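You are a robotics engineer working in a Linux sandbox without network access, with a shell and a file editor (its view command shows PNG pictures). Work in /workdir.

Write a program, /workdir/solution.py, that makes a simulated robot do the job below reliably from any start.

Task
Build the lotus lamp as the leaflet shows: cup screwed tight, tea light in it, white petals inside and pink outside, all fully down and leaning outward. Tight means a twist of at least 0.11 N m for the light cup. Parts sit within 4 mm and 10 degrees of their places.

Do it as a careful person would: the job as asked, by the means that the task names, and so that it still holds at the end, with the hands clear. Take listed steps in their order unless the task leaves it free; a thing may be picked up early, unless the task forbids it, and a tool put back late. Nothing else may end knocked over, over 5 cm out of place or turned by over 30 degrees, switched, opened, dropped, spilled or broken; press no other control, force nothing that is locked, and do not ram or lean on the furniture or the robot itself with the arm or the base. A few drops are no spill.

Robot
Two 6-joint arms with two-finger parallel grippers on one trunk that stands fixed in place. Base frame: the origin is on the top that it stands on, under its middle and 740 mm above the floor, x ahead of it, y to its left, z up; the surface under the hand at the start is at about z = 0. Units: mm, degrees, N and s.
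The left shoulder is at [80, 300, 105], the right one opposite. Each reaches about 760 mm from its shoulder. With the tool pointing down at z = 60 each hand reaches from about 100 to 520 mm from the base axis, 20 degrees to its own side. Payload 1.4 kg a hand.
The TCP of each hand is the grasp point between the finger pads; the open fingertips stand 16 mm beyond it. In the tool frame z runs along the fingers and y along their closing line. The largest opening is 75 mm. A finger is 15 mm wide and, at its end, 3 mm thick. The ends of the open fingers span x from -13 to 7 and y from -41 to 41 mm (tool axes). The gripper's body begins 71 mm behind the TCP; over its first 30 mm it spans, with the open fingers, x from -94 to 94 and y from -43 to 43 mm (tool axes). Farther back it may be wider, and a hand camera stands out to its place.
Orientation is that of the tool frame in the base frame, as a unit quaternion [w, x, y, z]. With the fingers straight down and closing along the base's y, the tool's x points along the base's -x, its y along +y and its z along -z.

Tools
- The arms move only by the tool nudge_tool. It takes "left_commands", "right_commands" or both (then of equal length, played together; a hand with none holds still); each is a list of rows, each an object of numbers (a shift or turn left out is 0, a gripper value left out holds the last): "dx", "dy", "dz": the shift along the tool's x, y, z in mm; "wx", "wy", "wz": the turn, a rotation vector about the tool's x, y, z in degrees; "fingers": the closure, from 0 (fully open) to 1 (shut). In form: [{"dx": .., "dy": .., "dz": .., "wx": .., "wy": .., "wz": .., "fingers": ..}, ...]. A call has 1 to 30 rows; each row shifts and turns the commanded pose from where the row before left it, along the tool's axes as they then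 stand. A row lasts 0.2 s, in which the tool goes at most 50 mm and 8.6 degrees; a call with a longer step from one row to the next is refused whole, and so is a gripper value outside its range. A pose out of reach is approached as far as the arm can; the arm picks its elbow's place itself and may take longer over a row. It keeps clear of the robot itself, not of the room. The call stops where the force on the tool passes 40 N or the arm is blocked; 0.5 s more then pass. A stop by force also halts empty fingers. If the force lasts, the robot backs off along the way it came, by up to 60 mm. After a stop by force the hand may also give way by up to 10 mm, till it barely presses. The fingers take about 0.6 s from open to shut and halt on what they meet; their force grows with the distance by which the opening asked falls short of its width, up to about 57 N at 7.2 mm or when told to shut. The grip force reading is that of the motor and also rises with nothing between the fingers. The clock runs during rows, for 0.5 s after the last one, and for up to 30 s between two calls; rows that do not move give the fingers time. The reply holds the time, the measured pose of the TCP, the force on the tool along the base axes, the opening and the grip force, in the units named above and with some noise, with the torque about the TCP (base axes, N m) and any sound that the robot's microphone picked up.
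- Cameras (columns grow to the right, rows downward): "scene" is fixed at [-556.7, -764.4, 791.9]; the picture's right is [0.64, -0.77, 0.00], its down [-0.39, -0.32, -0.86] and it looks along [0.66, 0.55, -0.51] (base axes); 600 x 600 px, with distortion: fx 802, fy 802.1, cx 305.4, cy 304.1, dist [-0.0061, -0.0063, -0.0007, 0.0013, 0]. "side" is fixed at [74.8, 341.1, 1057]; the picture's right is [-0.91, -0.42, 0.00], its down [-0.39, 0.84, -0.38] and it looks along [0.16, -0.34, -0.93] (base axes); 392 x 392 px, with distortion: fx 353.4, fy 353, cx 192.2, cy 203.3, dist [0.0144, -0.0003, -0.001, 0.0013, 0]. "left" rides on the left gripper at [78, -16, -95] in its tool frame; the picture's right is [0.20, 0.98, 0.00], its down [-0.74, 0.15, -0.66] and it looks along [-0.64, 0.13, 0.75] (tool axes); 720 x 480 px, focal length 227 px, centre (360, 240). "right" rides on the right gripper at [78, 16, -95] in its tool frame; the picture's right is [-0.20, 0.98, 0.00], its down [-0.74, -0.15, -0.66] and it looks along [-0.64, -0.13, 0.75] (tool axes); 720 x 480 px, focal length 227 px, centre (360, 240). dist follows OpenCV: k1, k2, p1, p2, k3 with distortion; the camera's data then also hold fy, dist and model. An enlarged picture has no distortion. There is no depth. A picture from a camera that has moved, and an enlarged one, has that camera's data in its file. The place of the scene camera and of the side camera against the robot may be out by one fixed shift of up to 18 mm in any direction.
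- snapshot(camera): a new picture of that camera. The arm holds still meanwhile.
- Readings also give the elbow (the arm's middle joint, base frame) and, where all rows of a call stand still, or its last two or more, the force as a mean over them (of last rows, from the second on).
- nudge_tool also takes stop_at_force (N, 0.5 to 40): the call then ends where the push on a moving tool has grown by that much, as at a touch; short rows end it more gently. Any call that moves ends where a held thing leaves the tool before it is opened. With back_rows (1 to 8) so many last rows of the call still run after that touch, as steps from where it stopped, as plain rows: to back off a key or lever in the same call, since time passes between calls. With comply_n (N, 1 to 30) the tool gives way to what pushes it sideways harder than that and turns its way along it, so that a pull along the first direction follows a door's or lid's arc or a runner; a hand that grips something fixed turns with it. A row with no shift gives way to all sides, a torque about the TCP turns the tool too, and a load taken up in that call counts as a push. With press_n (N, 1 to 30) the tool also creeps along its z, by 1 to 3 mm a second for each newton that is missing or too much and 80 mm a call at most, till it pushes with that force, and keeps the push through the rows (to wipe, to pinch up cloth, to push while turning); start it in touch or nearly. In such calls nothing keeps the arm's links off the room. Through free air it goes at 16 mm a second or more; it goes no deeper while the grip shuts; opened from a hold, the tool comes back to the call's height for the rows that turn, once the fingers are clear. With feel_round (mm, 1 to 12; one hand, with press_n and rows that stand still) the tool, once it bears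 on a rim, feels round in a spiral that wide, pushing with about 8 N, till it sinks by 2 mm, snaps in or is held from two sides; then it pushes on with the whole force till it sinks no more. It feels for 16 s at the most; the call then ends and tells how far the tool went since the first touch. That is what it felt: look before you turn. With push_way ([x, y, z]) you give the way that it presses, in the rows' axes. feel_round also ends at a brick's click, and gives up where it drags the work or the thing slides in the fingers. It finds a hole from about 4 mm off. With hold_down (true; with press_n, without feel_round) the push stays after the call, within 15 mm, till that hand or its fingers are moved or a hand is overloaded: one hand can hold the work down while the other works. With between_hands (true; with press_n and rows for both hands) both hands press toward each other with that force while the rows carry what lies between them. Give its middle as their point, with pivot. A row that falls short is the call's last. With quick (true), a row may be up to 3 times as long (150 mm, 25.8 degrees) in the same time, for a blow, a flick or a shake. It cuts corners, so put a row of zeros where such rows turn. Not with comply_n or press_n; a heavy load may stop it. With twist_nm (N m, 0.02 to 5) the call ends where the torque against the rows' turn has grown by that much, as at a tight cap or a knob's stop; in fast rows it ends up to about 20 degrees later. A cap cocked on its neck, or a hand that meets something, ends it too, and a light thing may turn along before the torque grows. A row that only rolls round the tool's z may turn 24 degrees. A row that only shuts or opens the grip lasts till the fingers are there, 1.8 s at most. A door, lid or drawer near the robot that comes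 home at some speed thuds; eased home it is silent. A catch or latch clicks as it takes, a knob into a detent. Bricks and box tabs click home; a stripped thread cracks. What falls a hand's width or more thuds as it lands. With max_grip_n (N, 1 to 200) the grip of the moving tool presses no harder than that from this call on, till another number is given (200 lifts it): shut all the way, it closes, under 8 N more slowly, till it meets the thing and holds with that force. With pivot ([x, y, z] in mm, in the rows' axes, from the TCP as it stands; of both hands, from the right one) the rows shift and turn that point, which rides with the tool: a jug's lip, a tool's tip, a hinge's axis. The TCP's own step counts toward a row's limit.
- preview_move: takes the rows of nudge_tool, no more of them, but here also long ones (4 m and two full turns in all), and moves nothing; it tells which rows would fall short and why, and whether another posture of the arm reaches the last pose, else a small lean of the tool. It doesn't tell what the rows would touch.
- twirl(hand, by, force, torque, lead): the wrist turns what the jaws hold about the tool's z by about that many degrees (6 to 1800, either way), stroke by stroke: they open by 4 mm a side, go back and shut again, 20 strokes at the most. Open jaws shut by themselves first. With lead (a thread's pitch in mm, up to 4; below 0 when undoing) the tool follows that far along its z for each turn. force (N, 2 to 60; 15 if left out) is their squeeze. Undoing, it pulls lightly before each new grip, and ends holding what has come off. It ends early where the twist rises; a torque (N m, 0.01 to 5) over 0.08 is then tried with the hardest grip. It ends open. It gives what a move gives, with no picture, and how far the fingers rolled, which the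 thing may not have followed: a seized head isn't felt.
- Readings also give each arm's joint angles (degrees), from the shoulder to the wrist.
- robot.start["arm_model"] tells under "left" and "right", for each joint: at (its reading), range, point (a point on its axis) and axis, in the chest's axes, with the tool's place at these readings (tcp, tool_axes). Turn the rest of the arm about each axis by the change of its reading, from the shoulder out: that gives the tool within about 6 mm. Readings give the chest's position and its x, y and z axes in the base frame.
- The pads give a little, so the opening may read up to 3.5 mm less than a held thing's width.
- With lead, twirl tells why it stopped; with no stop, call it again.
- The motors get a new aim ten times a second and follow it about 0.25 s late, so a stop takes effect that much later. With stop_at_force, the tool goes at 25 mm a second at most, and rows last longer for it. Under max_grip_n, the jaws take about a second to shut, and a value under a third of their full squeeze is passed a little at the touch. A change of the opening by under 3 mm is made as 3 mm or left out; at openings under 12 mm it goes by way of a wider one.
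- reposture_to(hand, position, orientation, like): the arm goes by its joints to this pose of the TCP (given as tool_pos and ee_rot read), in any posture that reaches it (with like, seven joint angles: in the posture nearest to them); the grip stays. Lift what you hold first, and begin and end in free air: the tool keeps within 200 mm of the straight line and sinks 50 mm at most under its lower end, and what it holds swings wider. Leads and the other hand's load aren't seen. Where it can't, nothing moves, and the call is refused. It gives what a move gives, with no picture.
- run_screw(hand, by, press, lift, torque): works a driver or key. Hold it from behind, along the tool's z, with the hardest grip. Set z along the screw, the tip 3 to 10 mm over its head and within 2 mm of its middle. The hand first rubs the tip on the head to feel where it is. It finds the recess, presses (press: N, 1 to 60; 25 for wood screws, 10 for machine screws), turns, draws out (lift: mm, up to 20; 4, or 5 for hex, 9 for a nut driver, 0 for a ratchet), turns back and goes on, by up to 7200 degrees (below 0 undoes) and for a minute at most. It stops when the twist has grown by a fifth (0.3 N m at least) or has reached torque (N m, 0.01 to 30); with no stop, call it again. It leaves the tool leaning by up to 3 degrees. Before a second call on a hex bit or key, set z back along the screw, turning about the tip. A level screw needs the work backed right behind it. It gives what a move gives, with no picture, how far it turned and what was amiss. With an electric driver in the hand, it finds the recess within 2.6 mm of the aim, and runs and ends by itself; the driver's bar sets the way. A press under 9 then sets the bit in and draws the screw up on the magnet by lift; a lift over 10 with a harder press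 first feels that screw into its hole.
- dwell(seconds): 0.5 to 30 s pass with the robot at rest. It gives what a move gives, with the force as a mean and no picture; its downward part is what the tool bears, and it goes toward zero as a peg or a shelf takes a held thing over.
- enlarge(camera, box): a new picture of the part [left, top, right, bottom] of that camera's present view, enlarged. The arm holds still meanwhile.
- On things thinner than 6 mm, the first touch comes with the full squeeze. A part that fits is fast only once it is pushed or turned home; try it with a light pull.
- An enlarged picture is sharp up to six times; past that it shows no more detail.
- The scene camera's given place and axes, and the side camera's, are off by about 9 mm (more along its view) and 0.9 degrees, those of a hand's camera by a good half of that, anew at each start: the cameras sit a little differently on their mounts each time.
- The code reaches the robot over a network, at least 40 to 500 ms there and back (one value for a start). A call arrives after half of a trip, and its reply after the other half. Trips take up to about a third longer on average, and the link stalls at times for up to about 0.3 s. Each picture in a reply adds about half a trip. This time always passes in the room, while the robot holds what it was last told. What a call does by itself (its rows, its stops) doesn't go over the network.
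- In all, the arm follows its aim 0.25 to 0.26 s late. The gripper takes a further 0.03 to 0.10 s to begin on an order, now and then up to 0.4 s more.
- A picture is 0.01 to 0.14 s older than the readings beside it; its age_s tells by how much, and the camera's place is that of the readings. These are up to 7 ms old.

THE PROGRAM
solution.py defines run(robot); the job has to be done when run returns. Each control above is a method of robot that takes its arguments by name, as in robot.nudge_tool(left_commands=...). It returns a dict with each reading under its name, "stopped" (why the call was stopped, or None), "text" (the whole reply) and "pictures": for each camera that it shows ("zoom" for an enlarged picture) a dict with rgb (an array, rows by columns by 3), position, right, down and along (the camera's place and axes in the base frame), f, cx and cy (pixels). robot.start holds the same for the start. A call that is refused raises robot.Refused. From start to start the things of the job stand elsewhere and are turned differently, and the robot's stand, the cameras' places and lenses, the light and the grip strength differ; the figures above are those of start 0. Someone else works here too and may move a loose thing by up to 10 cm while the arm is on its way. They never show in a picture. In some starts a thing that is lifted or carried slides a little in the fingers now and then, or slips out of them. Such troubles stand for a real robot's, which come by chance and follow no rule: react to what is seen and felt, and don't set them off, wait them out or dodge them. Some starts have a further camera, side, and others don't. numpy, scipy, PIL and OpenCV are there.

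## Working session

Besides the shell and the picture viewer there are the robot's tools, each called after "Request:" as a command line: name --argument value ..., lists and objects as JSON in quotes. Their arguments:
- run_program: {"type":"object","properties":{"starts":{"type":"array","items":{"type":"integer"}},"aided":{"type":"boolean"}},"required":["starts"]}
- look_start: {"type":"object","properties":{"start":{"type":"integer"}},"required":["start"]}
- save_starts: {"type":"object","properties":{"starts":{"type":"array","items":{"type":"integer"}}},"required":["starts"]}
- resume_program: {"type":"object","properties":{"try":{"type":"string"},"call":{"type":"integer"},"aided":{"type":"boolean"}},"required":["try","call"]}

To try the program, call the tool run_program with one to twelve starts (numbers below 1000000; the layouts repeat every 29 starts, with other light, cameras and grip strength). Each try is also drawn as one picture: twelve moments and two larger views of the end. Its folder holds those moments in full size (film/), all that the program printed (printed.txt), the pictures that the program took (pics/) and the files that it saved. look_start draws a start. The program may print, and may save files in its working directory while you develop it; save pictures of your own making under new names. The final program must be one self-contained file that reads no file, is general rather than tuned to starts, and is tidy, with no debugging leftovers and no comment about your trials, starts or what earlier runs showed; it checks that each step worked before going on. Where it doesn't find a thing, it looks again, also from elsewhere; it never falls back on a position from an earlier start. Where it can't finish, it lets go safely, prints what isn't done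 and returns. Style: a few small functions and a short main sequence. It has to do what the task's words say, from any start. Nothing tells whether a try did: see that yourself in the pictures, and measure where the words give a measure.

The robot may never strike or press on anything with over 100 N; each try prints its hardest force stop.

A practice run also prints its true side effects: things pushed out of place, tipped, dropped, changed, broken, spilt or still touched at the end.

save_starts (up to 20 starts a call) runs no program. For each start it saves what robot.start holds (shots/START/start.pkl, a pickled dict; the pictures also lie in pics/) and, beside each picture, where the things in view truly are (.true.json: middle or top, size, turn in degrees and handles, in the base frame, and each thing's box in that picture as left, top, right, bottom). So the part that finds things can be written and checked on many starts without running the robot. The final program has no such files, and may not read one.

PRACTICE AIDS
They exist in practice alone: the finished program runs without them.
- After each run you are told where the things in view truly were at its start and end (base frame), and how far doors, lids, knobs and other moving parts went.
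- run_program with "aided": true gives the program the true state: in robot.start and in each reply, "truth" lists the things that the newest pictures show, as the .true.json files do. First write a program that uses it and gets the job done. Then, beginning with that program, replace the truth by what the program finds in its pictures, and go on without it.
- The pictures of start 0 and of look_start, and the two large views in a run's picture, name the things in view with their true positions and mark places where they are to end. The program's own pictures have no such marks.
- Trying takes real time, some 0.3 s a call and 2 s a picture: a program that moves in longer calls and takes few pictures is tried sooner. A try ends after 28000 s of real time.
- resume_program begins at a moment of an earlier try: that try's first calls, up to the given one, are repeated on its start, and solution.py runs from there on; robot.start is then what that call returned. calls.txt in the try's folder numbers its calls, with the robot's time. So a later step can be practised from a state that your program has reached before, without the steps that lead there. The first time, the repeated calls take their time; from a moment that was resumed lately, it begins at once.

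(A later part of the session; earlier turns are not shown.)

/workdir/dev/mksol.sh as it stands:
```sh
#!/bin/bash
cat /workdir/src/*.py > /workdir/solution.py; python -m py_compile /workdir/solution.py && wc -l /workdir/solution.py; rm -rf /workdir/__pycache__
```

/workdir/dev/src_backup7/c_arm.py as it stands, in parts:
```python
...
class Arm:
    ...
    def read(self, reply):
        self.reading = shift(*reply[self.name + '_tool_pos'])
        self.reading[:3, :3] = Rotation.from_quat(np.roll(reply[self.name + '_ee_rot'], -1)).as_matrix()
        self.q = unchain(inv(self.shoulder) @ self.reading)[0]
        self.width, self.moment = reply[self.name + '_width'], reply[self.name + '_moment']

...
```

```bash
cd /workdir/runs; for s in 160 163 161; do echo == $s; grep -v "shown\|sink" 052_start$s/notes.txt | cut -c1-170 | sed -n '/DROP/,$p' | grep -v "^.*base \[" | head -60; done
```

```text
== 160
#90 t187 DROP ('c', 1) 4 [-1.  2. 95.]
#91 t188 !!!! seat dropped cup ['seat:230', 'sight_load:17']
#91 t188 clear_hands
#92 t190 build
#92 t190 inspect
#104 t210   best_fit cup [96, 98, 100, 102, 104] share 0.56 n 421 moved 60.0/178
#104 t210   filled []
#104 t210 survey
#137 t288 fit_part cup
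#137 t288 remeasure left cup@[326, 181, 71]
#142 t322   best_fit cup [140, 142] share 0.74 n 117 moved 57.4/179
#142 t322 seize left cup wall
#148 t332   width 44.4 of 45.6 slid [-0.  -0.  -0.7 -0.   0.1  0. ]
#149 t333 seat left 0
#152 t339 sight_load left
#157 t348   best_fit cup [153, 155, 157] share 0.64 n 212 moved 1.1/1
#157 t348   seen [   1.4    1.8   20.7    0.1   -1.  -135.4] believed [   0.4    1.9   21.1    0.5   -0.1 -135.2] true centre - seen [-0.8 -1.2  0.4] tilt 1
#164 t356 tighten
#210 t496 fit_part tea light
#210 t496 remeasure left tea light@[482, -7, 25]
#214 t508   best_fit tea light [212, 214] share 0.96 n 166 moved 1.3/0
#214 t508 seize left tea light wall
#221 t521   width 36.8 of 38.0 slid [ 0.3  0.   2.3 -0.  -0.1 -0. ]
#222 t522 seat left 0
#226 t528 DROP ('t', 1) 25 [  1.  26. 112.]
#227 t530 !!!! seat dropped tea light ['seat:230', 'sight_load:17']
#227 t530 clear_hands
#228 t532 build
#228 t532 inspect
#236 t542   filled [('c', 0)]
#236 t542 survey
#269 t589 fit_part tea light
#269 t589 !!!! fit_part no loose tea light is to be seen ['fit_part:249', 'fetch:123']
#269 t589 clear_hands
#270 t614 build
#270 t614 inspect
#278 t627   filled [('c', 0)]
#278 t627 survey
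#312 t676 fit_part tea light
#312 t676 !!!! fit_part no loose tea light is to be seen ['fit_part:249', 'fetch:123']
#312 t676 clear_hands
#313 t704 build
#313 t704 inspect
#321 t716   filled [('c', 0)]
#321 t716 survey
#354 t757 fit_part tea light
#354 t757 !!!! fit_part no loose tea light is to be seen ['fit_part:249', 'fetch:123']
#354 t757 clear_hands
#355 t781 build
#355 t781 inspect
#363 t798   filled [('c', 0)]
#363 t798 survey
#396 t838 fit_part tea light
#396 t838 !!!! fit_part no loose tea light is to be seen ['fit_part:249', 'fetch:123']
#396 t838 clear_hands
#397 t871 build
#397 t871 inspect
#405 t881   filled [('c', 0)]
#405 t881 survey
#439 t933 fit_part tea light
== 163
#88 t220 DROP ('c', 1) 8 [ 6. -7. 76.]
#89 t221 !!!! seat dropped cup ['seat:230', 'sight_load:17']
#89 t221 clear_hands
#90 t225 build
#90 t225 inspect
#102 t251   best_fit cup [94, 96, 98, 100, 102] share 0.70 n 581 moved 62.3/114
#102 t251   filled []
#102 t251 survey
#137 t346 fit_part cup
#137 t346 remeasure right cup@[442, -41, 70]
#141 t378   best_fit cup [139, 141] share 0.66 n 143 moved 56.7/114
#141 t378 seize right cup wall
#148 t391   width 44.9 of 45.6 slid [-0.5  0.   1.   0.   0.2  0. ]
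#149 t393 seat right 0
#152 t401 sight_load right
#157 t410   best_fit cup [153, 155, 157] share 0.62 n 128 moved 0.7/1
#157 t410   seen [ 0.  -2.  18.8 -0.9  0.9 45.3] believed [-0.3 -1.3 18.6 -0.4  0.6 45.3] true centre - seen [-0.4  0.4  0.2] tilt 1
#165 t426 sight_load right
#170 t435   best_fit cup [166, 168, 170] share 0.60 n 175 moved 1.3/4
#170 t435   seen [ 0.9 -1.9 18.5 -3.4  3.  45.2] believed [ 0.9  0.3 18.5 -0.4  0.5 45.3] true centre - seen [-0.7 -0.   0.6] tilt 5
#176 t444 tighten
#236 t617 fit_part tea light
#236 t617 remeasure right tea light@[261, -32, 24]
#240 t630   best_fit tea light [238, 240] share 1.00 n 172 moved 1.2/0
#240 t630 seize right tea light wall
#246 t643   width 36.9 of 38.0 slid [-0.   0.  -0.3  0.   0.2 -0. ]
#247 t645 seat right 0
#251 t652 DROP ('t', 1) 6 [ -4.  -5. 118.]
#252 t653 !!!! seat dropped tea light ['seat:230', 'sight_load:17']
#252 t653 clear_hands
#253 t660 build
#253 t660 inspect
#265 t684   filled [('c', 0)]
#265 t684 survey
#299 t750 fit_part tea light
#299 t750 !!!! fit_part no loose tea light is to be seen ['fit_part:249', 'fetch:123']
#299 t750 clear_hands
#300 t781 build
#300 t781 inspect
#312 t809   filled [('c', 0)]
#312 t809 survey
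#346 t866 fit_part tea light
#346 t866 remeasure left tea light@[525, 72, 31]
#351 t908   best_fit tea light [349, 351] share 0.78 n 132 moved 11.1/123
#351 t908 seize left tea light wall
#359 t921   width 36.7 of 38.0 slid [-0.6  0.   2.4 -0.   0.2 -0. ]
#360 t922 seat left 0
#363 t931 sight_load left
#368 t938   best_fit tea light [364, 366, 368] share 0.57 n 75 moved 2.4/2
#368 t938   seen [ 1.7  0.7 20.2  0.7 -2.2 90. ] believed [ 1.7  0.4 22.6  0.1 -0.6 90.1] true centre - seen [-0.5  0.6 -0.2] tilt 2
#378 t953 inspect
#387 t973   filled [('c', 0), ('t', 0)]
#387 t973 clear_hands
#388 t977 done True 2
== 161
#89 t197 DROP ('c', 1) 25 [-24. -12.  99.]
#90 t198 !!!! seat dropped cup ['seat:230', 'sight_load:17']
#90 t198 clear_hands
#91 t204 build
#91 t204 inspect
#103 t218   best_fit cup [95, 97, 99, 101, 103] share 0.81 n 711 moved 57.9/43
#103 t218   filled []
#103 t218 survey
#137 t303 fit_part cup
#137 t303 remeasure right cup@[338, -22, 67]
#141 t326   best_fit cup [139, 141] share 0.80 n 243 moved 52.0/2
#141 t326 seize right cup wall
#148 t340   width 44.2 of 45.6 slid [-0.8  0.   1.4  0.  -0.1 -0. ]
#149 t341 seat right 0
#152 t345 sight_load right
#157 t353   best_fit cup [153, 155, 157] share 0.51 n 110 moved 0.8/3
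#159 t358   best_fit cup [153, 155, 157, 159] share 0.48 n 134 moved 0.9/2
#161 t361   best_fit cup [153, 155, 157, 159, 161] share 0.47 n 162 moved 0.5/2
#161 t361   seen [ 2.  -1.7 18.6  1.7 -0.4 45.2] believed [ 1.9 -2.6 18.4 -0.5  0.1 45.1] true centre - seen [0.5 0.3 0.4] tilt 0
#170 t373 tighten
#217 t514 fit_part tea light
#217 t514 remeasure right tea light@[161, 26, 24]
#221 t523   best_fit tea light [219, 221] share 1.00 n 169 moved 1.7/0
#221 t523 seize right tea light wall
#227 t534   width 36.5 of 38.0 slid [-0.6 -0.  -0.3  0.   0.3 -0. ]
#228 t535 seat right 0
#232 t541 DROP ('t', 1) 10 [ -7.   7. 104.]
#233 t542 !!!! seat dropped tea light ['seat:230', 'sight_load:17']
#233 t542 clear_hands
#234 t546 build
#234 t546 inspect
#246 t564   best_fit tea light [238, 240, 242, 244, 246] share 0.86 n 370 moved 75.4/44
#246 t564   filled [('c', 0)]
#246 t564 survey
#281 t626 fit_part tea light
#281 t626 remeasure right tea light@[368, -31, 100]
#285 t656   best_fit tea light [283, 285] share 0.82 n 97 moved 74.5/64
#285 t656 seize right tea light wall
#294 t677 !!!! seize the fingers missed the tea light ['seize:86']
#294 t677 clear_hands
#297 t683 build
#297 t683 inspect
#309 t702   best_fit tea light [301, 303, 305, 307, 309] share 0.88 n 357 moved 75.7/100
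#309 t702   filled [('c', 0)]
#309 t702 survey
#343 t762 fit_part tea light
#343 t762 remeasure right tea light@[368, -28, 100]
#347 t787   best_fit tea light [345, 347] share 0.76 n 93 moved 73.9/30
#347 t787 seize right tea light wall
#353 t798   width 37.2 of 38.0 slid [ 0.7 -0.  -2.5  0.  -0.1  0. ]
#354 t799 seat right 0
#357 t804 sight_load right
#363 t820   best_fit tea light [358, 360, 363] share 0.85 n 128 moved 3.3/3
#363 t820   seen [-0.6 -2.7 20.2  2.6  2.1 45.1] believed [ 0.3 -0.3 19.4 -0.2  0.4 45. ] true centre - seen [-0.5 -0.3 -1.1] tilt 4
#373 t833 inspect
#382 t850   filled [('c', 0), ('t', 0)]
#382 t850 clear_hands
#383 t853 done True 2
```

```bash
cd /workdir; dev/mksol.sh; python3 - <<'EOF'
import ast,re
src=open('solution.py').read(); t=ast.parse(src)
names=set()
for n in ast.walk(t):
    if isinstance(n,(ast.FunctionDef,ast.ClassDef)): names.add(n.name)
    if isinstance(n,ast.Name) and isinstance(n.ctx,ast.Store): names.add(n.id)
    if isinstance(n,ast.Attribute) and isinstance(n.ctx,ast.Store): names.add(n.attr)
    if isinstance(n,ast.alias): names.add(n.asname or n.name)
    if isinstance(n,ast.arg): names.add(n.arg)
print([n for n in names if len(re.findall(r'\b'+re.escape(n)+r'\b',src))<2])
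print(max(len(l) for l in src.splitlines()), sum(len(l)>130 for l in src.splitlines()))
print([l for l in src.splitlines() if re.search(r'print|open\(|truth|trial|debug',l)])
EOF
cp solution.py dev/sol_v2.py
```

```text
1890 /workdir/solution.py
['run']
140 17
['    def footprint(self, points):', '    on_racks, on_lamp = evidence.footprint(np.vstack([Cell.MAST[:1]] + [rack.skin() for rack in racks])), evidence.footprint(lamp)', '    known = on_racks | on_lamp | evidence.footprint(np.vstack([lamp] + [thing.skin() for thing in things]))', "        print('Trouble:', trouble)", "            print('The lamp is built.')", "    print('Not done:', ', '.join(undone) or 'the last check')"]
```

Request:
run_program --starts '[168,169,170,171,172,173,174,175,176,177,178,179]'

```text
start 168: the program ran to its end; ended at 1499 s after 727 calls; force stops 0; side effects: none; picture: runs/053_start168/film.png
truly, at the start (base frame, mm): lotus base middle [395.0, 210.0, 32.0], turned -94.0 degrees; lotus petal middle [185.0, 458.0, 4.0], turned -9.0 degrees; lotus petal middle [493.0, 390.0, 4.0], turned -171.0 degrees; lotus petal middle [258.0, 315.0, 21.0], turned -2.0 degrees; lotus petal middle [495.0, 535.0, 4.0], turned 117.0 degrees; lotus petal middle [388.0, 607.0, 4.0], turned -46.0 degrees; lotus petal middle [176.0, -192.0, 11.0], turned 29.0 degrees; lotus petal middle [463.0, -92.0, 11.0], turned -178.0 degrees; lotus petal middle [500.0, 34.0, 4.0], turned -68.0 degrees; lotus petal middle [413.0, 17.0, 53.0], turned -90.0 degrees; lotus petal middle [187.0, -55.0, 11.0], turned -131.0 degrees; battery tea light middle [208.0, 218.0, 23.0], turned -57.0 degrees; light cup middle [250.0, 147.0, 14.0], turned 159.0 degrees; tail feather middle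 [407.0, -257.0, 10.0], turned -2.0 degrees; tail feather middle [335.0, -257.0, 10.0], turned 1.0 degrees; tail feather middle [482.0, -257.0, 10.0], turned 2.0 degrees
truly, at the end (base frame, mm): lotus base middle [395.0, 211.0, 32.0], turned -96.0 degrees; lotus petal middle [321.0, 168.0, 62.0], turned 120.0 degrees; lotus petal middle [430.0, 290.0, 62.0], turned -24.0 degrees; lotus petal middle [331.0, 269.0, 62.0], turned 48.0 degrees; lotus petal middle [481.0, 203.0, 62.0], turned -96.0 degrees; lotus petal middle [414.0, 127.0, 62.0], turned -168.0 degrees; lotus petal middle [437.0, 236.0, 79.0], turned -60.0 degrees; lotus petal middle [385.0, 259.0, 79.0], turned 12.0 degrees; lotus petal middle [376.0, 166.0, 79.0], turned 156.0 degrees; lotus petal middle [432.0, 179.0, 79.0], turned -132.0 degrees; lotus petal middle [347.0, 215.0, 79.0], turned 84.0 degrees; battery tea light middle [395.0, 210.0, 92.0], turned 19.0 degrees; light cup middle [395.0, 211.0, 67.0], turned -118.0 degrees; empty peacock plaque middle [364.0, -520.0, 20.0], turned -90.0 degrees; petal rack middle [347.0, 425.0, 14.0], turned -90.0 degrees; plaque jig middle [364.0, -520.0, 9.0], turned -90.0 degrees
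Trouble: the pink petal is not where it was
The lamp is built.

start 169: the program ran to its end; ended at 1734 s after 856 calls; force stops 0; side effects: none; picture: runs/053_start169/film.png
truly, at the start (base frame, mm): lotus base middle [384.0, -96.0, 32.0], turned -93.0 degrees; lotus petal middle [314.0, 310.0, 4.0], turned -60.0 degrees; lotus petal middle [130.0, 164.0, 4.0], turned 42.0 degrees; lotus petal middle [111.0, -55.0, 4.0], turned 87.0 degrees; lotus petal middle [520.0, 249.0, 4.0], turned 56.0 degrees; lotus petal middle [499.0, 135.0, 4.0], turned -63.0 degrees; lotus petal middle [523.0, -125.0, 11.0], turned -174.0 degrees; lotus petal middle [171.0, -277.0, 11.0], turned 118.0 degrees; lotus petal middle [402.0, -474.0, 4.0], turned -88.0 degrees; lotus petal middle [507.0, -266.0, 11.0], turned -168.0 degrees; lotus petal middle [151.0, -154.0, 11.0], turned 27.0 degrees; battery tea light middle [237.0, -76.0, 23.0], turned -118.0 degrees; light cup middle [176.0, 56.0, 14.0], turned 14.0 degrees; petal rack middle [359.0, -340.0, 14.0], turned -90.0 degrees; petal rack middle [336.0, 136.0, 14.0], turned -90.0 degrees; tail feather middle [407.0, -557.0, 10.0], turned -2.0 degrees
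truly, at the end (base frame, mm): lotus base middle [346.0, -137.0, 32.0], turned -94.0 degrees; lotus petal middle [273.0, -182.0, 62.0], turned 122.0 degrees; lotus petal middle [379.0, -57.0, 62.0], turned -22.0 degrees; lotus petal middle [368.0, -220.0, 62.0], turned -166.0 degrees; lotus petal middle [280.0, -81.0, 62.0], turned 50.0 degrees; lotus petal middle [432.0, -143.0, 62.0], turned -94.0 degrees; lotus petal middle [327.0, -182.0, 79.0], turned 158.0 degrees; lotus petal middle [383.0, -168.0, 79.0], turned -130.0 degrees; lotus petal middle [334.0, -89.0, 79.0], turned 14.0 degrees; lotus petal middle [297.0, -133.0, 79.0], turned 86.0 degrees; lotus petal middle [388.0, -111.0, 79.0], turned -58.0 degrees; battery tea light middle [346.0, -137.0, 92.0], turned 5.0 degrees; light cup middle [346.0, -137.0, 67.0], turned -177.0 degrees; tail feather middle [262.0, -558.0, 10.0], turned 0.0 degrees; tail feather middle [335.0, -557.0, 10.0], turned 1.0 degrees; long minute hand middle [179.0, 588.0, 5.0], turned -84.0 degrees
Trouble: the base is not where it was
Trouble: no white petal can be picked up as it lies
Trouble: the fingers missed the white petal
The lamp is built.

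start 170: the program ran to its end; ended at 1552 s after 744 calls; force stops 0; side effects: none; picture: runs/053_start170/film.png
truly, at the start (base frame, mm): lotus base middle [380.0, 107.0, 32.0], turned -98.0 degrees; lotus petal middle [527.0, 372.0, 4.0], turned -74.0 degrees; lotus petal middle [206.0, 139.0, 4.0], turned -95.0 degrees; lotus petal middle [308.0, 249.0, 48.0], turned -90.0 degrees; lotus petal middle [197.0, 418.0, 4.0], turned -99.0 degrees; lotus petal middle [473.0, 491.0, 4.0], turned -13.0 degrees; lotus petal middle [487.0, -178.0, 4.0], turned -8.0 degrees; lotus petal middle [107.0, -40.0, 11.0], turned 139.0 degrees; lotus petal middle [392.0, -251.0, 11.0], turned 71.0 degrees; lotus petal middle [139.0, -174.0, 11.0], turned -140.0 degrees; lotus petal middle [220.0, -174.0, 11.0], turned 37.0 degrees; battery tea light middle [500.0, -72.0, 23.0], turned 139.0 degrees; light cup middle [148.0, 225.0, 14.0], turned -80.0 degrees; petal rack middle [347.0, 325.0, 14.0], turned -90.0 degrees; tail feather middle [407.0, -357.0, 10.0], turned -2.0 degrees; tail feather middle [335.0, -357.0, 10.0], turned 1.0 degrees
truly, at the end (base frame, mm): lotus base middle [380.0, 107.0, 32.0], turned -100.0 degrees; lotus petal middle [393.0, 22.0, 62.0], turned -172.0 degrees; lotus petal middle [320.0, 168.0, 62.0], turned 44.0 degrees; lotus petal middle [465.0, 93.0, 62.0], turned -100.0 degrees; lotus petal middle [303.0, 69.0, 62.0], turned 116.0 degrees; lotus petal middle [420.0, 183.0, 62.0], turned -28.0 degrees; lotus petal middle [424.0, 128.0, 79.0], turned -64.0 degrees; lotus petal middle [358.0, 63.0, 79.0], turned 152.0 degrees; lotus petal middle [332.0, 114.0, 79.0], turned 80.0 degrees; lotus petal middle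 [374.0, 155.0, 79.0], turned 8.0 degrees; lotus petal middle [415.0, 72.0, 79.0], turned -136.0 degrees; battery tea light middle [381.0, 108.0, 92.0], turned -148.0 degrees; light cup middle [380.0, 107.0, 67.0], turned -7.0 degrees; tail feather middle [262.0, -358.0, 10.0], turned 0.0 degrees; tail feather middle [335.0, -357.0, 10.0], turned 1.0 degrees; empty peacock plaque middle [364.0, -620.0, 20.0], turned -90.0 degrees
Trouble: the fingers missed the pink petal
The lamp is built.

start 171: the program ran to its end; ended at 1457 s after 782 calls; force stops 0; side effects: none; picture: runs/053_start171/film.png
truly, at the start (base frame, mm): lotus base middle [404.0, -82.0, 32.0], turned -87.0 degrees; lotus petal middle [285.0, 291.0, 4.0], turned 84.0 degrees; lotus petal middle [124.0, 181.0, 4.0], turned 91.0 degrees; lotus petal middle [149.0, -135.0, 4.0], turned -9.0 degrees; lotus petal middle [483.0, 220.0, 4.0], turned 128.0 degrees; lotus petal middle [487.0, 55.0, 4.0], turned -104.0 degrees; lotus petal middle [254.0, -190.0, 11.0], turned 152.0 degrees; lotus petal middle [189.0, -308.0, 11.0], turned 85.0 degrees; lotus petal middle [364.0, -468.0, 11.0], turned -97.0 degrees; lotus petal middle [513.0, -291.0, 11.0], turned 20.0 degrees; lotus petal middle [250.0, -470.0, 11.0], turned 152.0 degrees; battery tea light middle [269.0, -92.0, 23.0], turned 16.0 degrees; light cup middle [170.0, 78.0, 14.0], turned -105.0 degrees; petal rack middle [347.0, -325.0, 14.0], turned -90.0 degrees; petal rack middle [347.0, 125.0, 14.0], turned -90.0 degrees; tail feather middle [407.0, -557.0, 10.0], turned -2.0 degrees
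truly, at the end (base frame, mm): lotus base middle [404.0, -83.0, 32.0], turned -93.0 degrees; lotus petal middle [426.0, -166.0, 62.0], turned -165.0 degrees; lotus petal middle [490.0, -88.0, 62.0], turned -93.0 degrees; lotus petal middle [338.0, -28.0, 62.0], turned 51.0 degrees; lotus petal middle [331.0, -128.0, 62.0], turned 123.0 degrees; lotus petal middle [436.0, -3.0, 62.0], turned -21.0 degrees; lotus petal middle [391.0, -35.0, 79.0], turned 15.0 degrees; lotus petal middle [386.0, -128.0, 79.0], turned 159.0 degrees; lotus petal middle [445.0, -56.0, 79.0], turned -57.0 degrees; lotus petal middle [442.0, -114.0, 79.0], turned -129.0 degrees; lotus petal middle [355.0, -80.0, 79.0], turned 87.0 degrees; battery tea light middle [404.0, -83.0, 92.0], turned -158.0 degrees; light cup middle [404.0, -83.0, 67.0], turned 36.0 degrees; tail feather middle [262.0, -558.0, 10.0], turned 0.0 degrees; tail feather middle [335.0, -557.0, 10.0], turned 1.0 degrees; long minute hand middle [179.0, 588.0, 5.0], turned -84.0 degrees
Trouble: the fingers missed the white petal
The lamp is built.

start 172: the program ran to its end; ended at 1646 s after 852 calls; force stops 0; side effects: none; picture: runs/053_start172/film.png
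truly, at the start (base frame, mm): lotus base middle [392.0, 0.0, 32.0], turned -90.0 degrees; lotus petal middle [198.0, 2.0, 4.0], turned 110.0 degrees; lotus petal middle [231.0, 149.0, 19.0], turned -94.0 degrees; lotus petal middle [132.0, 195.0, 4.0], turned -4.0 degrees; lotus petal middle [482.0, 177.0, 4.0], turned 49.0 degrees; lotus petal middle [277.0, 341.0, 20.0], turned 150.0 degrees; lotus petal middle [125.0, 98.0, 11.0], turned 86.0 degrees; lotus petal middle [183.0, -361.0, 11.0], turned 95.0 degrees; lotus petal middle [214.0, -238.0, 11.0], turned 7.0 degrees; lotus petal middle [512.0, -173.0, 11.0], turned 176.0 degrees; lotus petal middle [502.0, -320.0, 11.0], turned -7.0 degrees; battery tea light middle [164.0, -205.0, 23.0], turned -100.0 degrees; light cup middle [212.0, -84.0, 14.0], turned 82.0 degrees; petal rack middle [347.0, -225.0, 14.0], turned -90.0 degrees; petal rack middle [347.0, 225.0, 14.0], turned -90.0 degrees; tail feather middle [407.0, -457.0, 10.0], turned -2.0 degrees
truly, at the end (base frame, mm): lotus base middle [392.0, 0.0, 32.0], turned -92.0 degrees; lotus petal middle [422.0, 81.0, 62.0], turned -20.0 degrees; lotus petal middle [478.0, -2.0, 62.0], turned -92.0 degrees; lotus petal middle [324.0, 52.0, 62.0], turned 52.0 degrees; lotus petal middle [321.0, -48.0, 62.0], turned 124.0 degrees; lotus petal middle [417.0, -82.0, 62.0], turned -164.0 degrees; lotus petal middle [379.0, 47.0, 79.0], turned 16.0 degrees; lotus petal middle [376.0, -46.0, 79.0], turned 160.0 degrees; lotus petal middle [432.0, 27.0, 80.0], turned -56.0 degrees; lotus petal middle [343.0, 1.0, 79.0], turned 88.0 degrees; lotus petal middle [431.0, -30.0, 79.0], turned -128.0 degrees; battery tea light middle [393.0, -1.0, 92.0],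 turned 87.0 degrees; light cup middle [392.0, 0.0, 67.0], turned 44.0 degrees; tail feather middle [262.0, -458.0, 10.0], turned 0.0 degrees; tail feather middle [335.0, -457.0, 10.0], turned 1.0 degrees; tail feather middle [407.0, -457.0, 10.0], turned -2.0 degrees
Trouble: the left arm does not get to its goal
Trouble: the left arm does not get to its goal
The lamp is built.

start 173: the program ran to its end; ended at 1440 s after 768 calls; force stops 0; side effects: none; picture: runs/053_start173/film.png
truly, at the start (base frame, mm): lotus base middle [391.0, 19.0, 32.0], turned 1.0 degrees; lotus petal middle [412.0, 451.0, 4.0], turned -44.0 degrees; lotus petal middle [261.0, 253.0, 24.0], turned -60.0 degrees; lotus petal middle [176.0, 115.0, 4.0], turned -84.0 degrees; lotus petal middle [486.0, 159.0, 4.0], turned 90.0 degrees; lotus petal middle [529.0, 272.0, 4.0], turned -71.0 degrees; lotus petal middle [501.0, -136.0, 11.0], turned 112.0 degrees; lotus petal middle [216.0, -244.0, 4.0], turned 138.0 degrees; lotus petal middle [236.0, -345.0, 11.0], turned -121.0 degrees; lotus petal middle [226.0, -124.0, 11.0], turned -174.0 degrees; lotus petal middle [499.0, -209.0, 11.0], turned 176.0 degrees; battery tea light middle [225.0, 24.0, 23.0], turned -14.0 degrees; light cup middle [144.0, -184.0, 14.0], turned -57.0 degrees; petal rack middle [347.0, -225.0, 14.0], turned -90.0 degrees; petal rack middle [340.0, 231.0, 14.0], turned -90.0 degrees; tail feather middle [407.0, -457.0, 10.0], turned -2.0 degrees
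truly, at the end (base frame, mm): lotus base middle [392.0, 16.0, 32.0], turned 2.0 degrees; lotus petal middle [344.0, -56.0, 62.0], turned 146.0 degrees; lotus petal middle [390.0, 102.0, 62.0], turned 2.0 degrees; lotus petal middle [473.0, 45.0, 62.0], turned -70.0 degrees; lotus petal middle [309.0, 39.0, 62.0], turned 74.0 degrees; lotus petal middle [445.0, -52.0, 62.0], turned -142.0 degrees; lotus petal middle [361.0, 54.0, 79.0], turned 38.0 degrees; lotus petal middle [346.0, 0.0, 79.0], turned 110.0 degrees; lotus petal middle [394.0, -33.0, 79.0], turned -178.0 degrees; lotus petal middle [439.0, 2.0, 79.0], turned -106.0 degrees; lotus petal middle [420.0, 56.0, 79.0], turned -34.0 degrees; battery tea light middle [392.0, 16.0, 92.0], turned 14.0 degrees; light cup middle [392.0, 16.0, 67.0], turned 113.0 degrees; tail feather middle [262.0, -458.0, 10.0], turned 0.0 degrees; tail feather middle [335.0, -457.0, 10.0], turned 1.0 degrees; tail feather middle [407.0, -457.0, 10.0], turned -2.0 degrees
Trouble: the fingers missed the pink petal
The lamp is built.

start 174: the program ran to its end; ended at 1520 s after 752 calls; force stops 0; side effects: none; picture: runs/053_start174/film.png
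truly, at the start (base frame, mm): lotus base middle [387.0, 7.0, 32.0], turned 94.0 degrees; lotus petal middle [273.0, 288.0, 24.0], turned -112.0 degrees; lotus petal middle [301.0, 412.0, 4.0], turned 36.0 degrees; lotus petal middle [165.0, -50.0, 4.0], turned -142.0 degrees; lotus petal middle [499.0, 151.0, 4.0], turned 177.0 degrees; lotus petal middle [349.0, 134.0, 23.0], turned -2.0 degrees; lotus petal middle [531.0, -272.0, 4.0], turned -66.0 degrees; lotus petal middle [104.0, -152.0, 11.0], turned 57.0 degrees; lotus petal middle [401.0, -358.0, 11.0], turned -80.0 degrees; lotus petal middle [206.0, -285.0, 4.0], turned 92.0 degrees; lotus petal middle [206.0, -148.0, 11.0], turned -162.0 degrees; battery tea light middle [248.0, 9.0, 23.0], turned -107.0 degrees; light cup middle [195.0, 187.0, 14.0], turned -120.0 degrees; petal rack middle [347.0, -225.0, 14.0], turned -90.0 degrees; petal rack middle [347.0, 225.0, 14.0], turned -90.0 degrees; tail feather middle [407.0, -457.0, 10.0], turned -2.0 degrees
truly, at the end (base frame, mm): lotus base middle [386.0, 6.0, 32.0], turned 93.0 degrees; lotus petal middle [355.0, 86.0, 62.0], turned 21.0 degrees; lotus petal middle [301.0, 1.0, 62.0], turned 93.0 degrees; lotus petal middle [365.0, -77.0, 62.0], turned 165.0 degrees; lotus petal middle [459.0, -40.0, 62.0], turned -123.0 degrees; lotus petal middle [453.0, 61.0, 62.0], turned -51.0 degrees; lotus petal middle [398.0, 53.0, 79.0], turned -15.0 degrees; lotus petal middle [349.0, -25.0, 79.0], turned 129.0 degrees; lotus petal middle [345.0, 32.0, 79.0], turned 57.0 degrees; lotus petal middle [405.0, -39.0, 79.0], turned -159.0 degrees; lotus petal middle [435.0, 9.0, 79.0], turned -87.0 degrees; battery tea light middle [386.0, 5.0, 92.0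], turned 33.0 degrees; light cup middle [386.0, 6.0, 67.0], turned -119.0 degrees; tail feather middle [262.0, -458.0, 10.0], turned 0.0 degrees; tail feather middle [335.0, -457.0, 10.0], turned 1.0 degrees; tail feather middle [407.0, -457.0, 10.0], turned -2.0 degrees
Trouble: the cup slipped out of the fingers
The lamp is built.

start 175: the program ran to its end; ended at 1446 s after 811 calls; force stops 0; side effects: none; picture: runs/053_start175/film.png
truly, at the start (base frame, mm): lotus base middle [408.0, 181.0, 32.0], turned -87.0 degrees; lotus petal middle [149.0, 207.0, 4.0], turned 42.0 degrees; lotus petal middle [332.0, 644.0, 4.0], turned -17.0 degrees; lotus petal middle [139.0, 443.0, 4.0], turned 124.0 degrees; lotus petal middle [502.0, 342.0, 4.0], turned -128.0 degrees; lotus petal middle [164.0, 323.0, 4.0], turned -31.0 degrees; lotus petal middle [485.0, -154.0, 4.0], turned 169.0 degrees; lotus petal middle [150.0, 37.0, 11.0], turned 71.0 degrees; lotus petal middle [195.0, -51.0, 11.0], turned -92.0 degrees; lotus petal middle [497.0, -25.0, 11.0], turned 157.0 degrees; lotus petal middle [156.0, -134.0, 11.0], turned -94.0 degrees; battery tea light middle [249.0, 147.0, 23.0], turned -146.0 degrees; light cup middle [252.0, 250.0, 14.0], turned -90.0 degrees; tail feather middle [407.0, -257.0, 10.0], turned -2.0 degrees; tail feather middle [335.0, -257.0, 10.0], turned 1.0 degrees; tail feather middle [482.0, -257.0, 10.0], turned 2.0 degrees
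truly, at the end (base frame, mm): lotus base middle [409.0, 183.0, 32.0], turned -89.0 degrees; lotus petal middle [495.0, 184.0, 62.0], turned -89.0 degrees; lotus petal middle [340.0, 132.0, 62.0], turned 127.0 degrees; lotus petal middle [437.0, 102.0, 62.0], turned -161.0 degrees; lotus petal middle [434.0, 265.0, 62.0], turned -17.0 degrees; lotus petal middle [339.0, 233.0, 62.0], turned 55.0 degrees; lotus petal middle [448.0, 213.0, 79.0], turned -53.0 degrees; lotus petal middle [395.0, 136.0, 79.0], turned 163.0 degrees; lotus petal middle [393.0, 230.0, 79.0], turned 19.0 degrees; lotus petal middle [360.0, 182.0, 79.0], turned 91.0 degrees; lotus petal middle [448.0, 154.0, 79.0], turned -126.0 degrees; battery tea light middle [408.0, 184.0, 92.0], turned -92.0 degrees; light cup middle [409.0, 183.0, 67.0], turned -5.0 degrees; empty peacock plaque middle [364.0, -520.0, 20.0], turned -90.0 degrees; plaque jig middle [364.0, -520.0, 9.0], turned -90.0 degrees; petal rack middle [366.0, 401.0, 14.0], turned -87.0 degrees
The lamp is built.

start 176: the program ran to its end; ended at 1413 s after 721 calls; force stops 0; side effects: none; picture: runs/053_start176/film.png
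truly, at the start (base frame, mm): lotus base middle [429.0, 104.0, 32.0], turned -88.0 degrees; lotus petal middle [303.0, 463.0, 17.0], turned -170.0 degrees; lotus petal middle [161.0, 311.0, 4.0], turned 38.0 degrees; lotus petal middle [441.0, 268.0, 22.0], turned 108.0 degrees; lotus petal middle [561.0, 413.0, 4.0], turned -175.0 degrees; lotus petal middle [164.0, 179.0, 4.0], turned 128.0 degrees; lotus petal middle [183.0, 92.0, 11.0], turned -84.0 degrees; lotus petal middle [495.0, -92.0, 4.0], turned -90.0 degrees; lotus petal middle [229.0, -107.0, 20.0], turned -93.0 degrees; lotus petal middle [223.0, -213.0, 11.0], turned 31.0 degrees; lotus petal middle [181.0, -52.0, 11.0], turned 24.0 degrees; battery tea light middle [276.0, 52.0, 23.0], turned -148.0 degrees; light cup middle [280.0, 183.0, 14.0], turned -96.0 degrees; petal rack middle [347.0, 325.0, 14.0], turned -90.0 degrees; tail feather middle [407.0, -357.0, 10.0], turned -2.0 degrees; tail feather middle [335.0, -357.0, 10.0], turned 1.0 degrees
truly, at the end (base frame, mm): lotus base middle [429.0, 103.0, 32.0], turned -90.0 degrees; lotus petal middle [515.0, 103.0, 62.0], turned -90.0 degrees; lotus petal middle [359.0, 53.0, 62.0], turned 126.0 degrees; lotus petal middle [359.0, 154.0, 62.0], turned 54.0 degrees; lotus petal middle [454.0, 186.0, 62.0], turned -18.0 degrees; lotus petal middle [456.0, 22.0, 62.0], turned -162.0 degrees; lotus petal middle [469.0, 75.0, 79.0], turned -126.0 degrees; lotus petal middle [414.0, 150.0, 79.0], turned 18.0 degrees; lotus petal middle [469.0, 132.0, 79.0], turned -54.0 degrees; lotus petal middle [380.0, 104.0, 79.0], turned 90.0 degrees; lotus petal middle [414.0, 57.0, 79.0], turned 162.0 degrees; battery tea light middle [429.0, 103.0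, 92.0], turned -139.0 degrees; light cup middle [429.0, 103.0, 67.0], turned 93.0 degrees; tail feather middle [262.0, -358.0, 10.0], turned 0.0 degrees; empty peacock plaque middle [364.0, -620.0, 20.0], turned -90.0 degrees; tail feather middle [335.0, -357.0, 10.0], turned 1.0 degrees
The lamp is built.

start 177: the program ran to its end; ended at 1805 s after 878 calls; force stops 0; side effects: none; picture: runs/053_start177/film.png
truly, at the start (base frame, mm): lotus base middle [394.0, -111.0, 32.0], turned -86.0 degrees; lotus petal middle [559.0, 189.0, 4.0], turned -11.0 degrees; lotus petal middle [397.0, 286.0, 4.0], turned -70.0 degrees; lotus petal middle [135.0, 116.0, 4.0], turned -163.0 degrees; lotus petal middle [428.0, 167.0, 48.0], turned -90.0 degrees; lotus petal middle [497.0, 61.0, 4.0], turned -158.0 degrees; lotus petal middle [155.0, -426.0, 11.0], turned -2.0 degrees; lotus petal middle [157.0, -199.0, 11.0], turned -97.0 degrees; lotus petal middle [370.0, -448.0, 18.0], turned -51.0 degrees; lotus petal middle [212.0, -344.0, 4.0], turned 154.0 degrees; lotus petal middle [520.0, -409.0, 11.0], turned 86.0 degrees; battery tea light middle [243.0, -35.0, 23.0], turned 162.0 degrees; light cup middle [185.0, 49.0, 14.0], turned -24.0 degrees; petal rack middle [347.0, -325.0, 14.0], turned -90.0 degrees; petal rack middle [347.0, 125.0, 14.0], turned -90.0 degrees; tail feather middle [407.0, -557.0, 10.0], turned -2.0 degrees
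truly, at the end (base frame, mm): lotus base middle [394.0, -110.0, 32.0], turned -87.0 degrees; lotus petal middle [426.0, -190.0, 62.0], turned -159.0 degrees; lotus petal middle [480.0, -105.0, 62.0], turned -87.0 degrees; lotus petal middle [416.0, -26.0, 62.0], turned -15.0 degrees; lotus petal middle [322.0, -62.0, 62.0], turned 57.0 degrees; lotus petal middle [328.0, -164.0, 62.0], turned 129.0 degrees; lotus petal middle [377.0, -64.0, 79.0], turned 21.0 degrees; lotus petal middle [435.0, -136.0, 79.0], turned -123.0 degrees; lotus petal middle [345.0, -112.0, 79.0], turned 93.0 degrees; lotus petal middle [432.0, -79.0, 79.0], turned -51.0 degrees; lotus petal middle [382.0, -157.0, 79.0], turned 165.0 degrees; battery tea light middle [394.0, -110.0, 92.0], turned 170.0 degrees; light cup middle [394.0, -110.0, 67.0], turned -99.0 degrees; tail feather middle [262.0, -558.0, 10.0], turned 0.0 degrees; tail feather middle [335.0, -557.0, 10.0], turned 1.0 degrees; long minute hand middle [179.0, 588.0, 5.0], turned -84.0 degrees
Trouble: the tea light is not where it was
Trouble: the white petal slipped out of the fingers
Trouble: the fingers missed the white petal
The lamp is built.

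start 178: the program ran to its end; ended at 1756 s after 870 calls; force stops 0; side effects: none; picture: runs/053_start178/film.png
truly, at the start (base frame, mm): lotus base middle [424.0, -90.0, 32.0], turned -86.0 degrees; lotus petal middle [140.0, 20.0, 4.0], turned -14.0 degrees; lotus petal middle [97.0, -109.0, 4.0], turned 95.0 degrees; lotus petal middle [329.0, 283.0, 4.0], turned -155.0 degrees; lotus petal middle [528.0, 225.0, 4.0], turned -95.0 degrees; lotus petal middle [428.0, 83.0, 48.0], turned -90.0 degrees; lotus petal middle [188.0, -379.0, 11.0], turned 165.0 degrees; lotus petal middle [494.0, -278.0, 11.0], turned -43.0 degrees; lotus petal middle [305.0, -469.0, 11.0], turned 159.0 degrees; lotus petal middle [268.0, -172.0, 11.0], turned -46.0 degrees; lotus petal middle [430.0, -274.0, 27.0], turned 95.0 degrees; battery tea light middle [271.0, -78.0, 23.0], turned 26.0 degrees; light cup middle [137.0, -244.0, 14.0], turned -86.0 degrees; petal rack middle [347.0, -325.0, 14.0], turned -90.0 degrees; petal rack middle [347.0, 125.0, 14.0], turned -90.0 degrees; tail feather middle [407.0, -557.0, 10.0], turned -2.0 degrees
truly, at the end (base frame, mm): lotus base middle [423.0, -87.0, 32.0], turned -89.0 degrees; lotus petal middle [447.0, -4.0, 62.0], turned -17.0 degrees; lotus petal middle [451.0, -168.0, 62.0], turned -161.0 degrees; lotus petal middle [509.0, -84.0, 62.0], turned -89.0 degrees; lotus petal middle [354.0, -139.0, 62.0], turned 127.0 degrees; lotus petal middle [352.0, -37.0, 62.0], turned 55.0 degrees; lotus petal middle [374.0, -88.0, 79.0], turned 91.0 degrees; lotus petal middle [409.0, -133.0, 79.0], turned 163.0 degrees; lotus petal middle [407.0, -41.0, 79.0], turned 19.0 degrees; lotus petal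 middle [462.0, -58.0, 79.0], turned -53.0 degrees; lotus petal middle [462.0, -115.0, 80.0], turned -125.0 degrees; battery tea light middle [423.0, -87.0, 92.0], turned -8.0 degrees; light cup middle [423.0, -87.0, 67.0], turned 60.0 degrees; tail feather middle [262.0, -558.0, 10.0], turned 0.0 degrees; tail feather middle [335.0, -557.0, 10.0], turned 1.0 degrees; long minute hand middle [179.0, 588.0, 5.0], turned -84.0 degrees
Trouble: the fingers missed the pink petal
Trouble: the fingers missed the pink petal
Trouble: the fingers missed the pink petal
The lamp is built.

start 179: the program ran to its end; ended at 1582 s after 781 calls; force stops 0; side effects: none; picture: runs/053_start179/film.png
truly, at the start (base frame, mm): lotus base middle [438.0, 223.0, 32.0], turned -180.0 degrees; lotus petal middle [120.0, 504.0, 4.0], turned -12.0 degrees; lotus petal middle [353.0, 622.0, 4.0], turned 48.0 degrees; lotus petal middle [260.0, 247.0, 4.0], turned -70.0 degrees; lotus petal middle [173.0, 365.0, 4.0], turned -42.0 degrees; lotus petal middle [500.0, 344.0, 4.0], turned -159.0 degrees; lotus petal middle [188.0, 73.0, 11.0], turned 37.0 degrees; lotus petal middle [509.0, -81.0, 11.0], turned 32.0 degrees; lotus petal middle [500.0, 69.0, 11.0], turned 45.0 degrees; lotus petal middle [367.0, 100.0, 11.0], turned 108.0 degrees; lotus petal middle [371.0, -209.0, 4.0], turned 180.0 degrees; battery tea light middle [194.0, -69.0, 23.0], turned -118.0 degrees; light cup middle [164.0, 197.0, 14.0], turned 24.0 degrees; tail feather middle [408.0, -258.0, 10.0], turned -4.0 degrees; tail feather middle [334.0, -258.0, 10.0], turned 2.0 degrees; tail feather middle [482.0, -257.0, 10.0], turned 2.0 degrees
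truly, at the end (base frame, mm): lotus base middle [439.0, 224.0, 32.0], turned 176.0 degrees; lotus petal middle [394.0, 297.0, 62.0], turned 32.0 degrees; lotus petal middle [494.0, 290.0, 62.0], turned -40.0 degrees; lotus petal middle [433.0, 138.0, 62.0], turned 176.0 degrees; lotus petal middle [518.0, 191.0, 62.0], turned -112.0 degrees; lotus petal middle [355.0, 204.0, 62.0], turned 104.0 degrees; lotus petal middle [486.0, 235.0, 79.0], turned -76.0 degrees; lotus petal middle [464.0, 182.0, 79.0], turned -148.0 degrees; lotus petal middle [407.0, 187.0, 79.0], turned 140.0 degrees; lotus petal middle [443.0, 272.0, 79.0], turned -4.0 degrees; lotus petal middle [393.0, 242.0, 79.0], turned 68.0 degrees; battery tea light middle [438.0, 223.0, 92.0], turned -59.0 degrees; light cup middle [439.0, 224.0, 67.0], turned 133.0 degrees; petal rack middle [347.0, 425.0, 14.0], turned -90.0 degrees; empty peacock plaque middle [364.0, -520.0, 20.0], turned -90.0 degrees; plaque jig middle [364.0, -520.0, 9.0], turned -90.0 degrees
Trouble: the white petal cannot be seated as it is held
The lamp is built.
```

View /workdir/runs/053_start177/film.png

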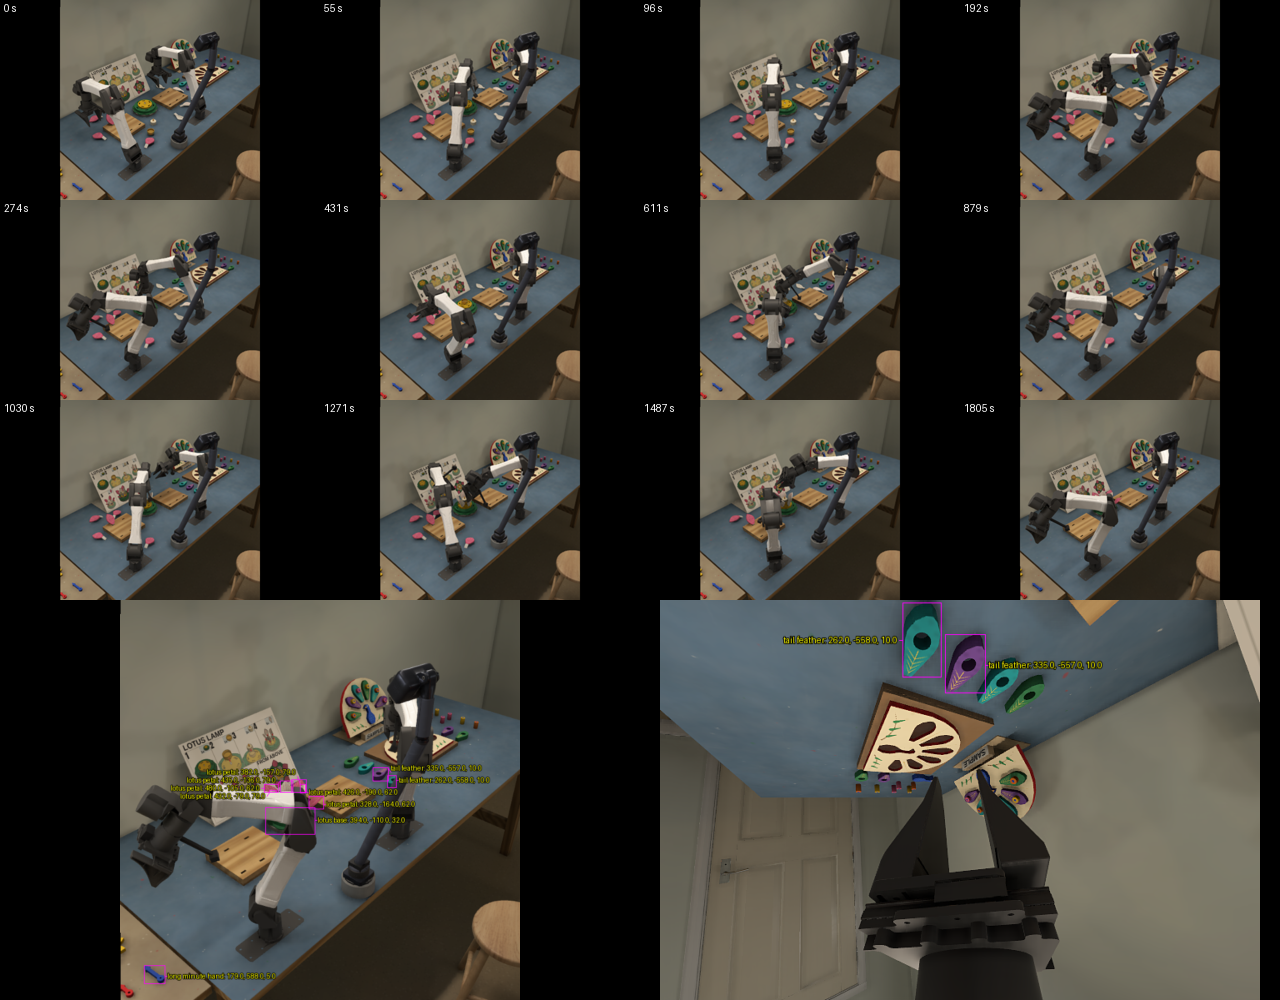

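```bash
cd /workdir/runs; ls 053_start172; grep -n "out of reach\|stopped" 053_start172/calls.txt | head; tail -3 053_start172/calls.txt | cut -c1-300
```

```text
calls.txt
film
film.png
pics
printed.txt
solution.py
850 1642.9 s nudge_tool
851 1643.0 s enlarge
852 1646.4 s nudge_tool
```

```bash
cd /workdir; python3 - <<'EOF'
import glob,cv2,numpy as np
ims=[]
for s in range(168,180):
    f=sorted(glob.glob(f'runs/053_start{s}/pics/*.png'),key=lambda f:int(f.split('/')[-1].split('_')[0]))
    im=cv2.resize(cv2.imread(f[-1]),(400,267)); cv2.putText(im,str(s),(5,25),0,.8,(0,255,255),2); ims.append(im)
cv2.imwrite('dev/v.png',np.vstack([np.hstack(ims[i:i+4]) for i in (0,4,8)]))
EOF
```

```text
(no output)
```

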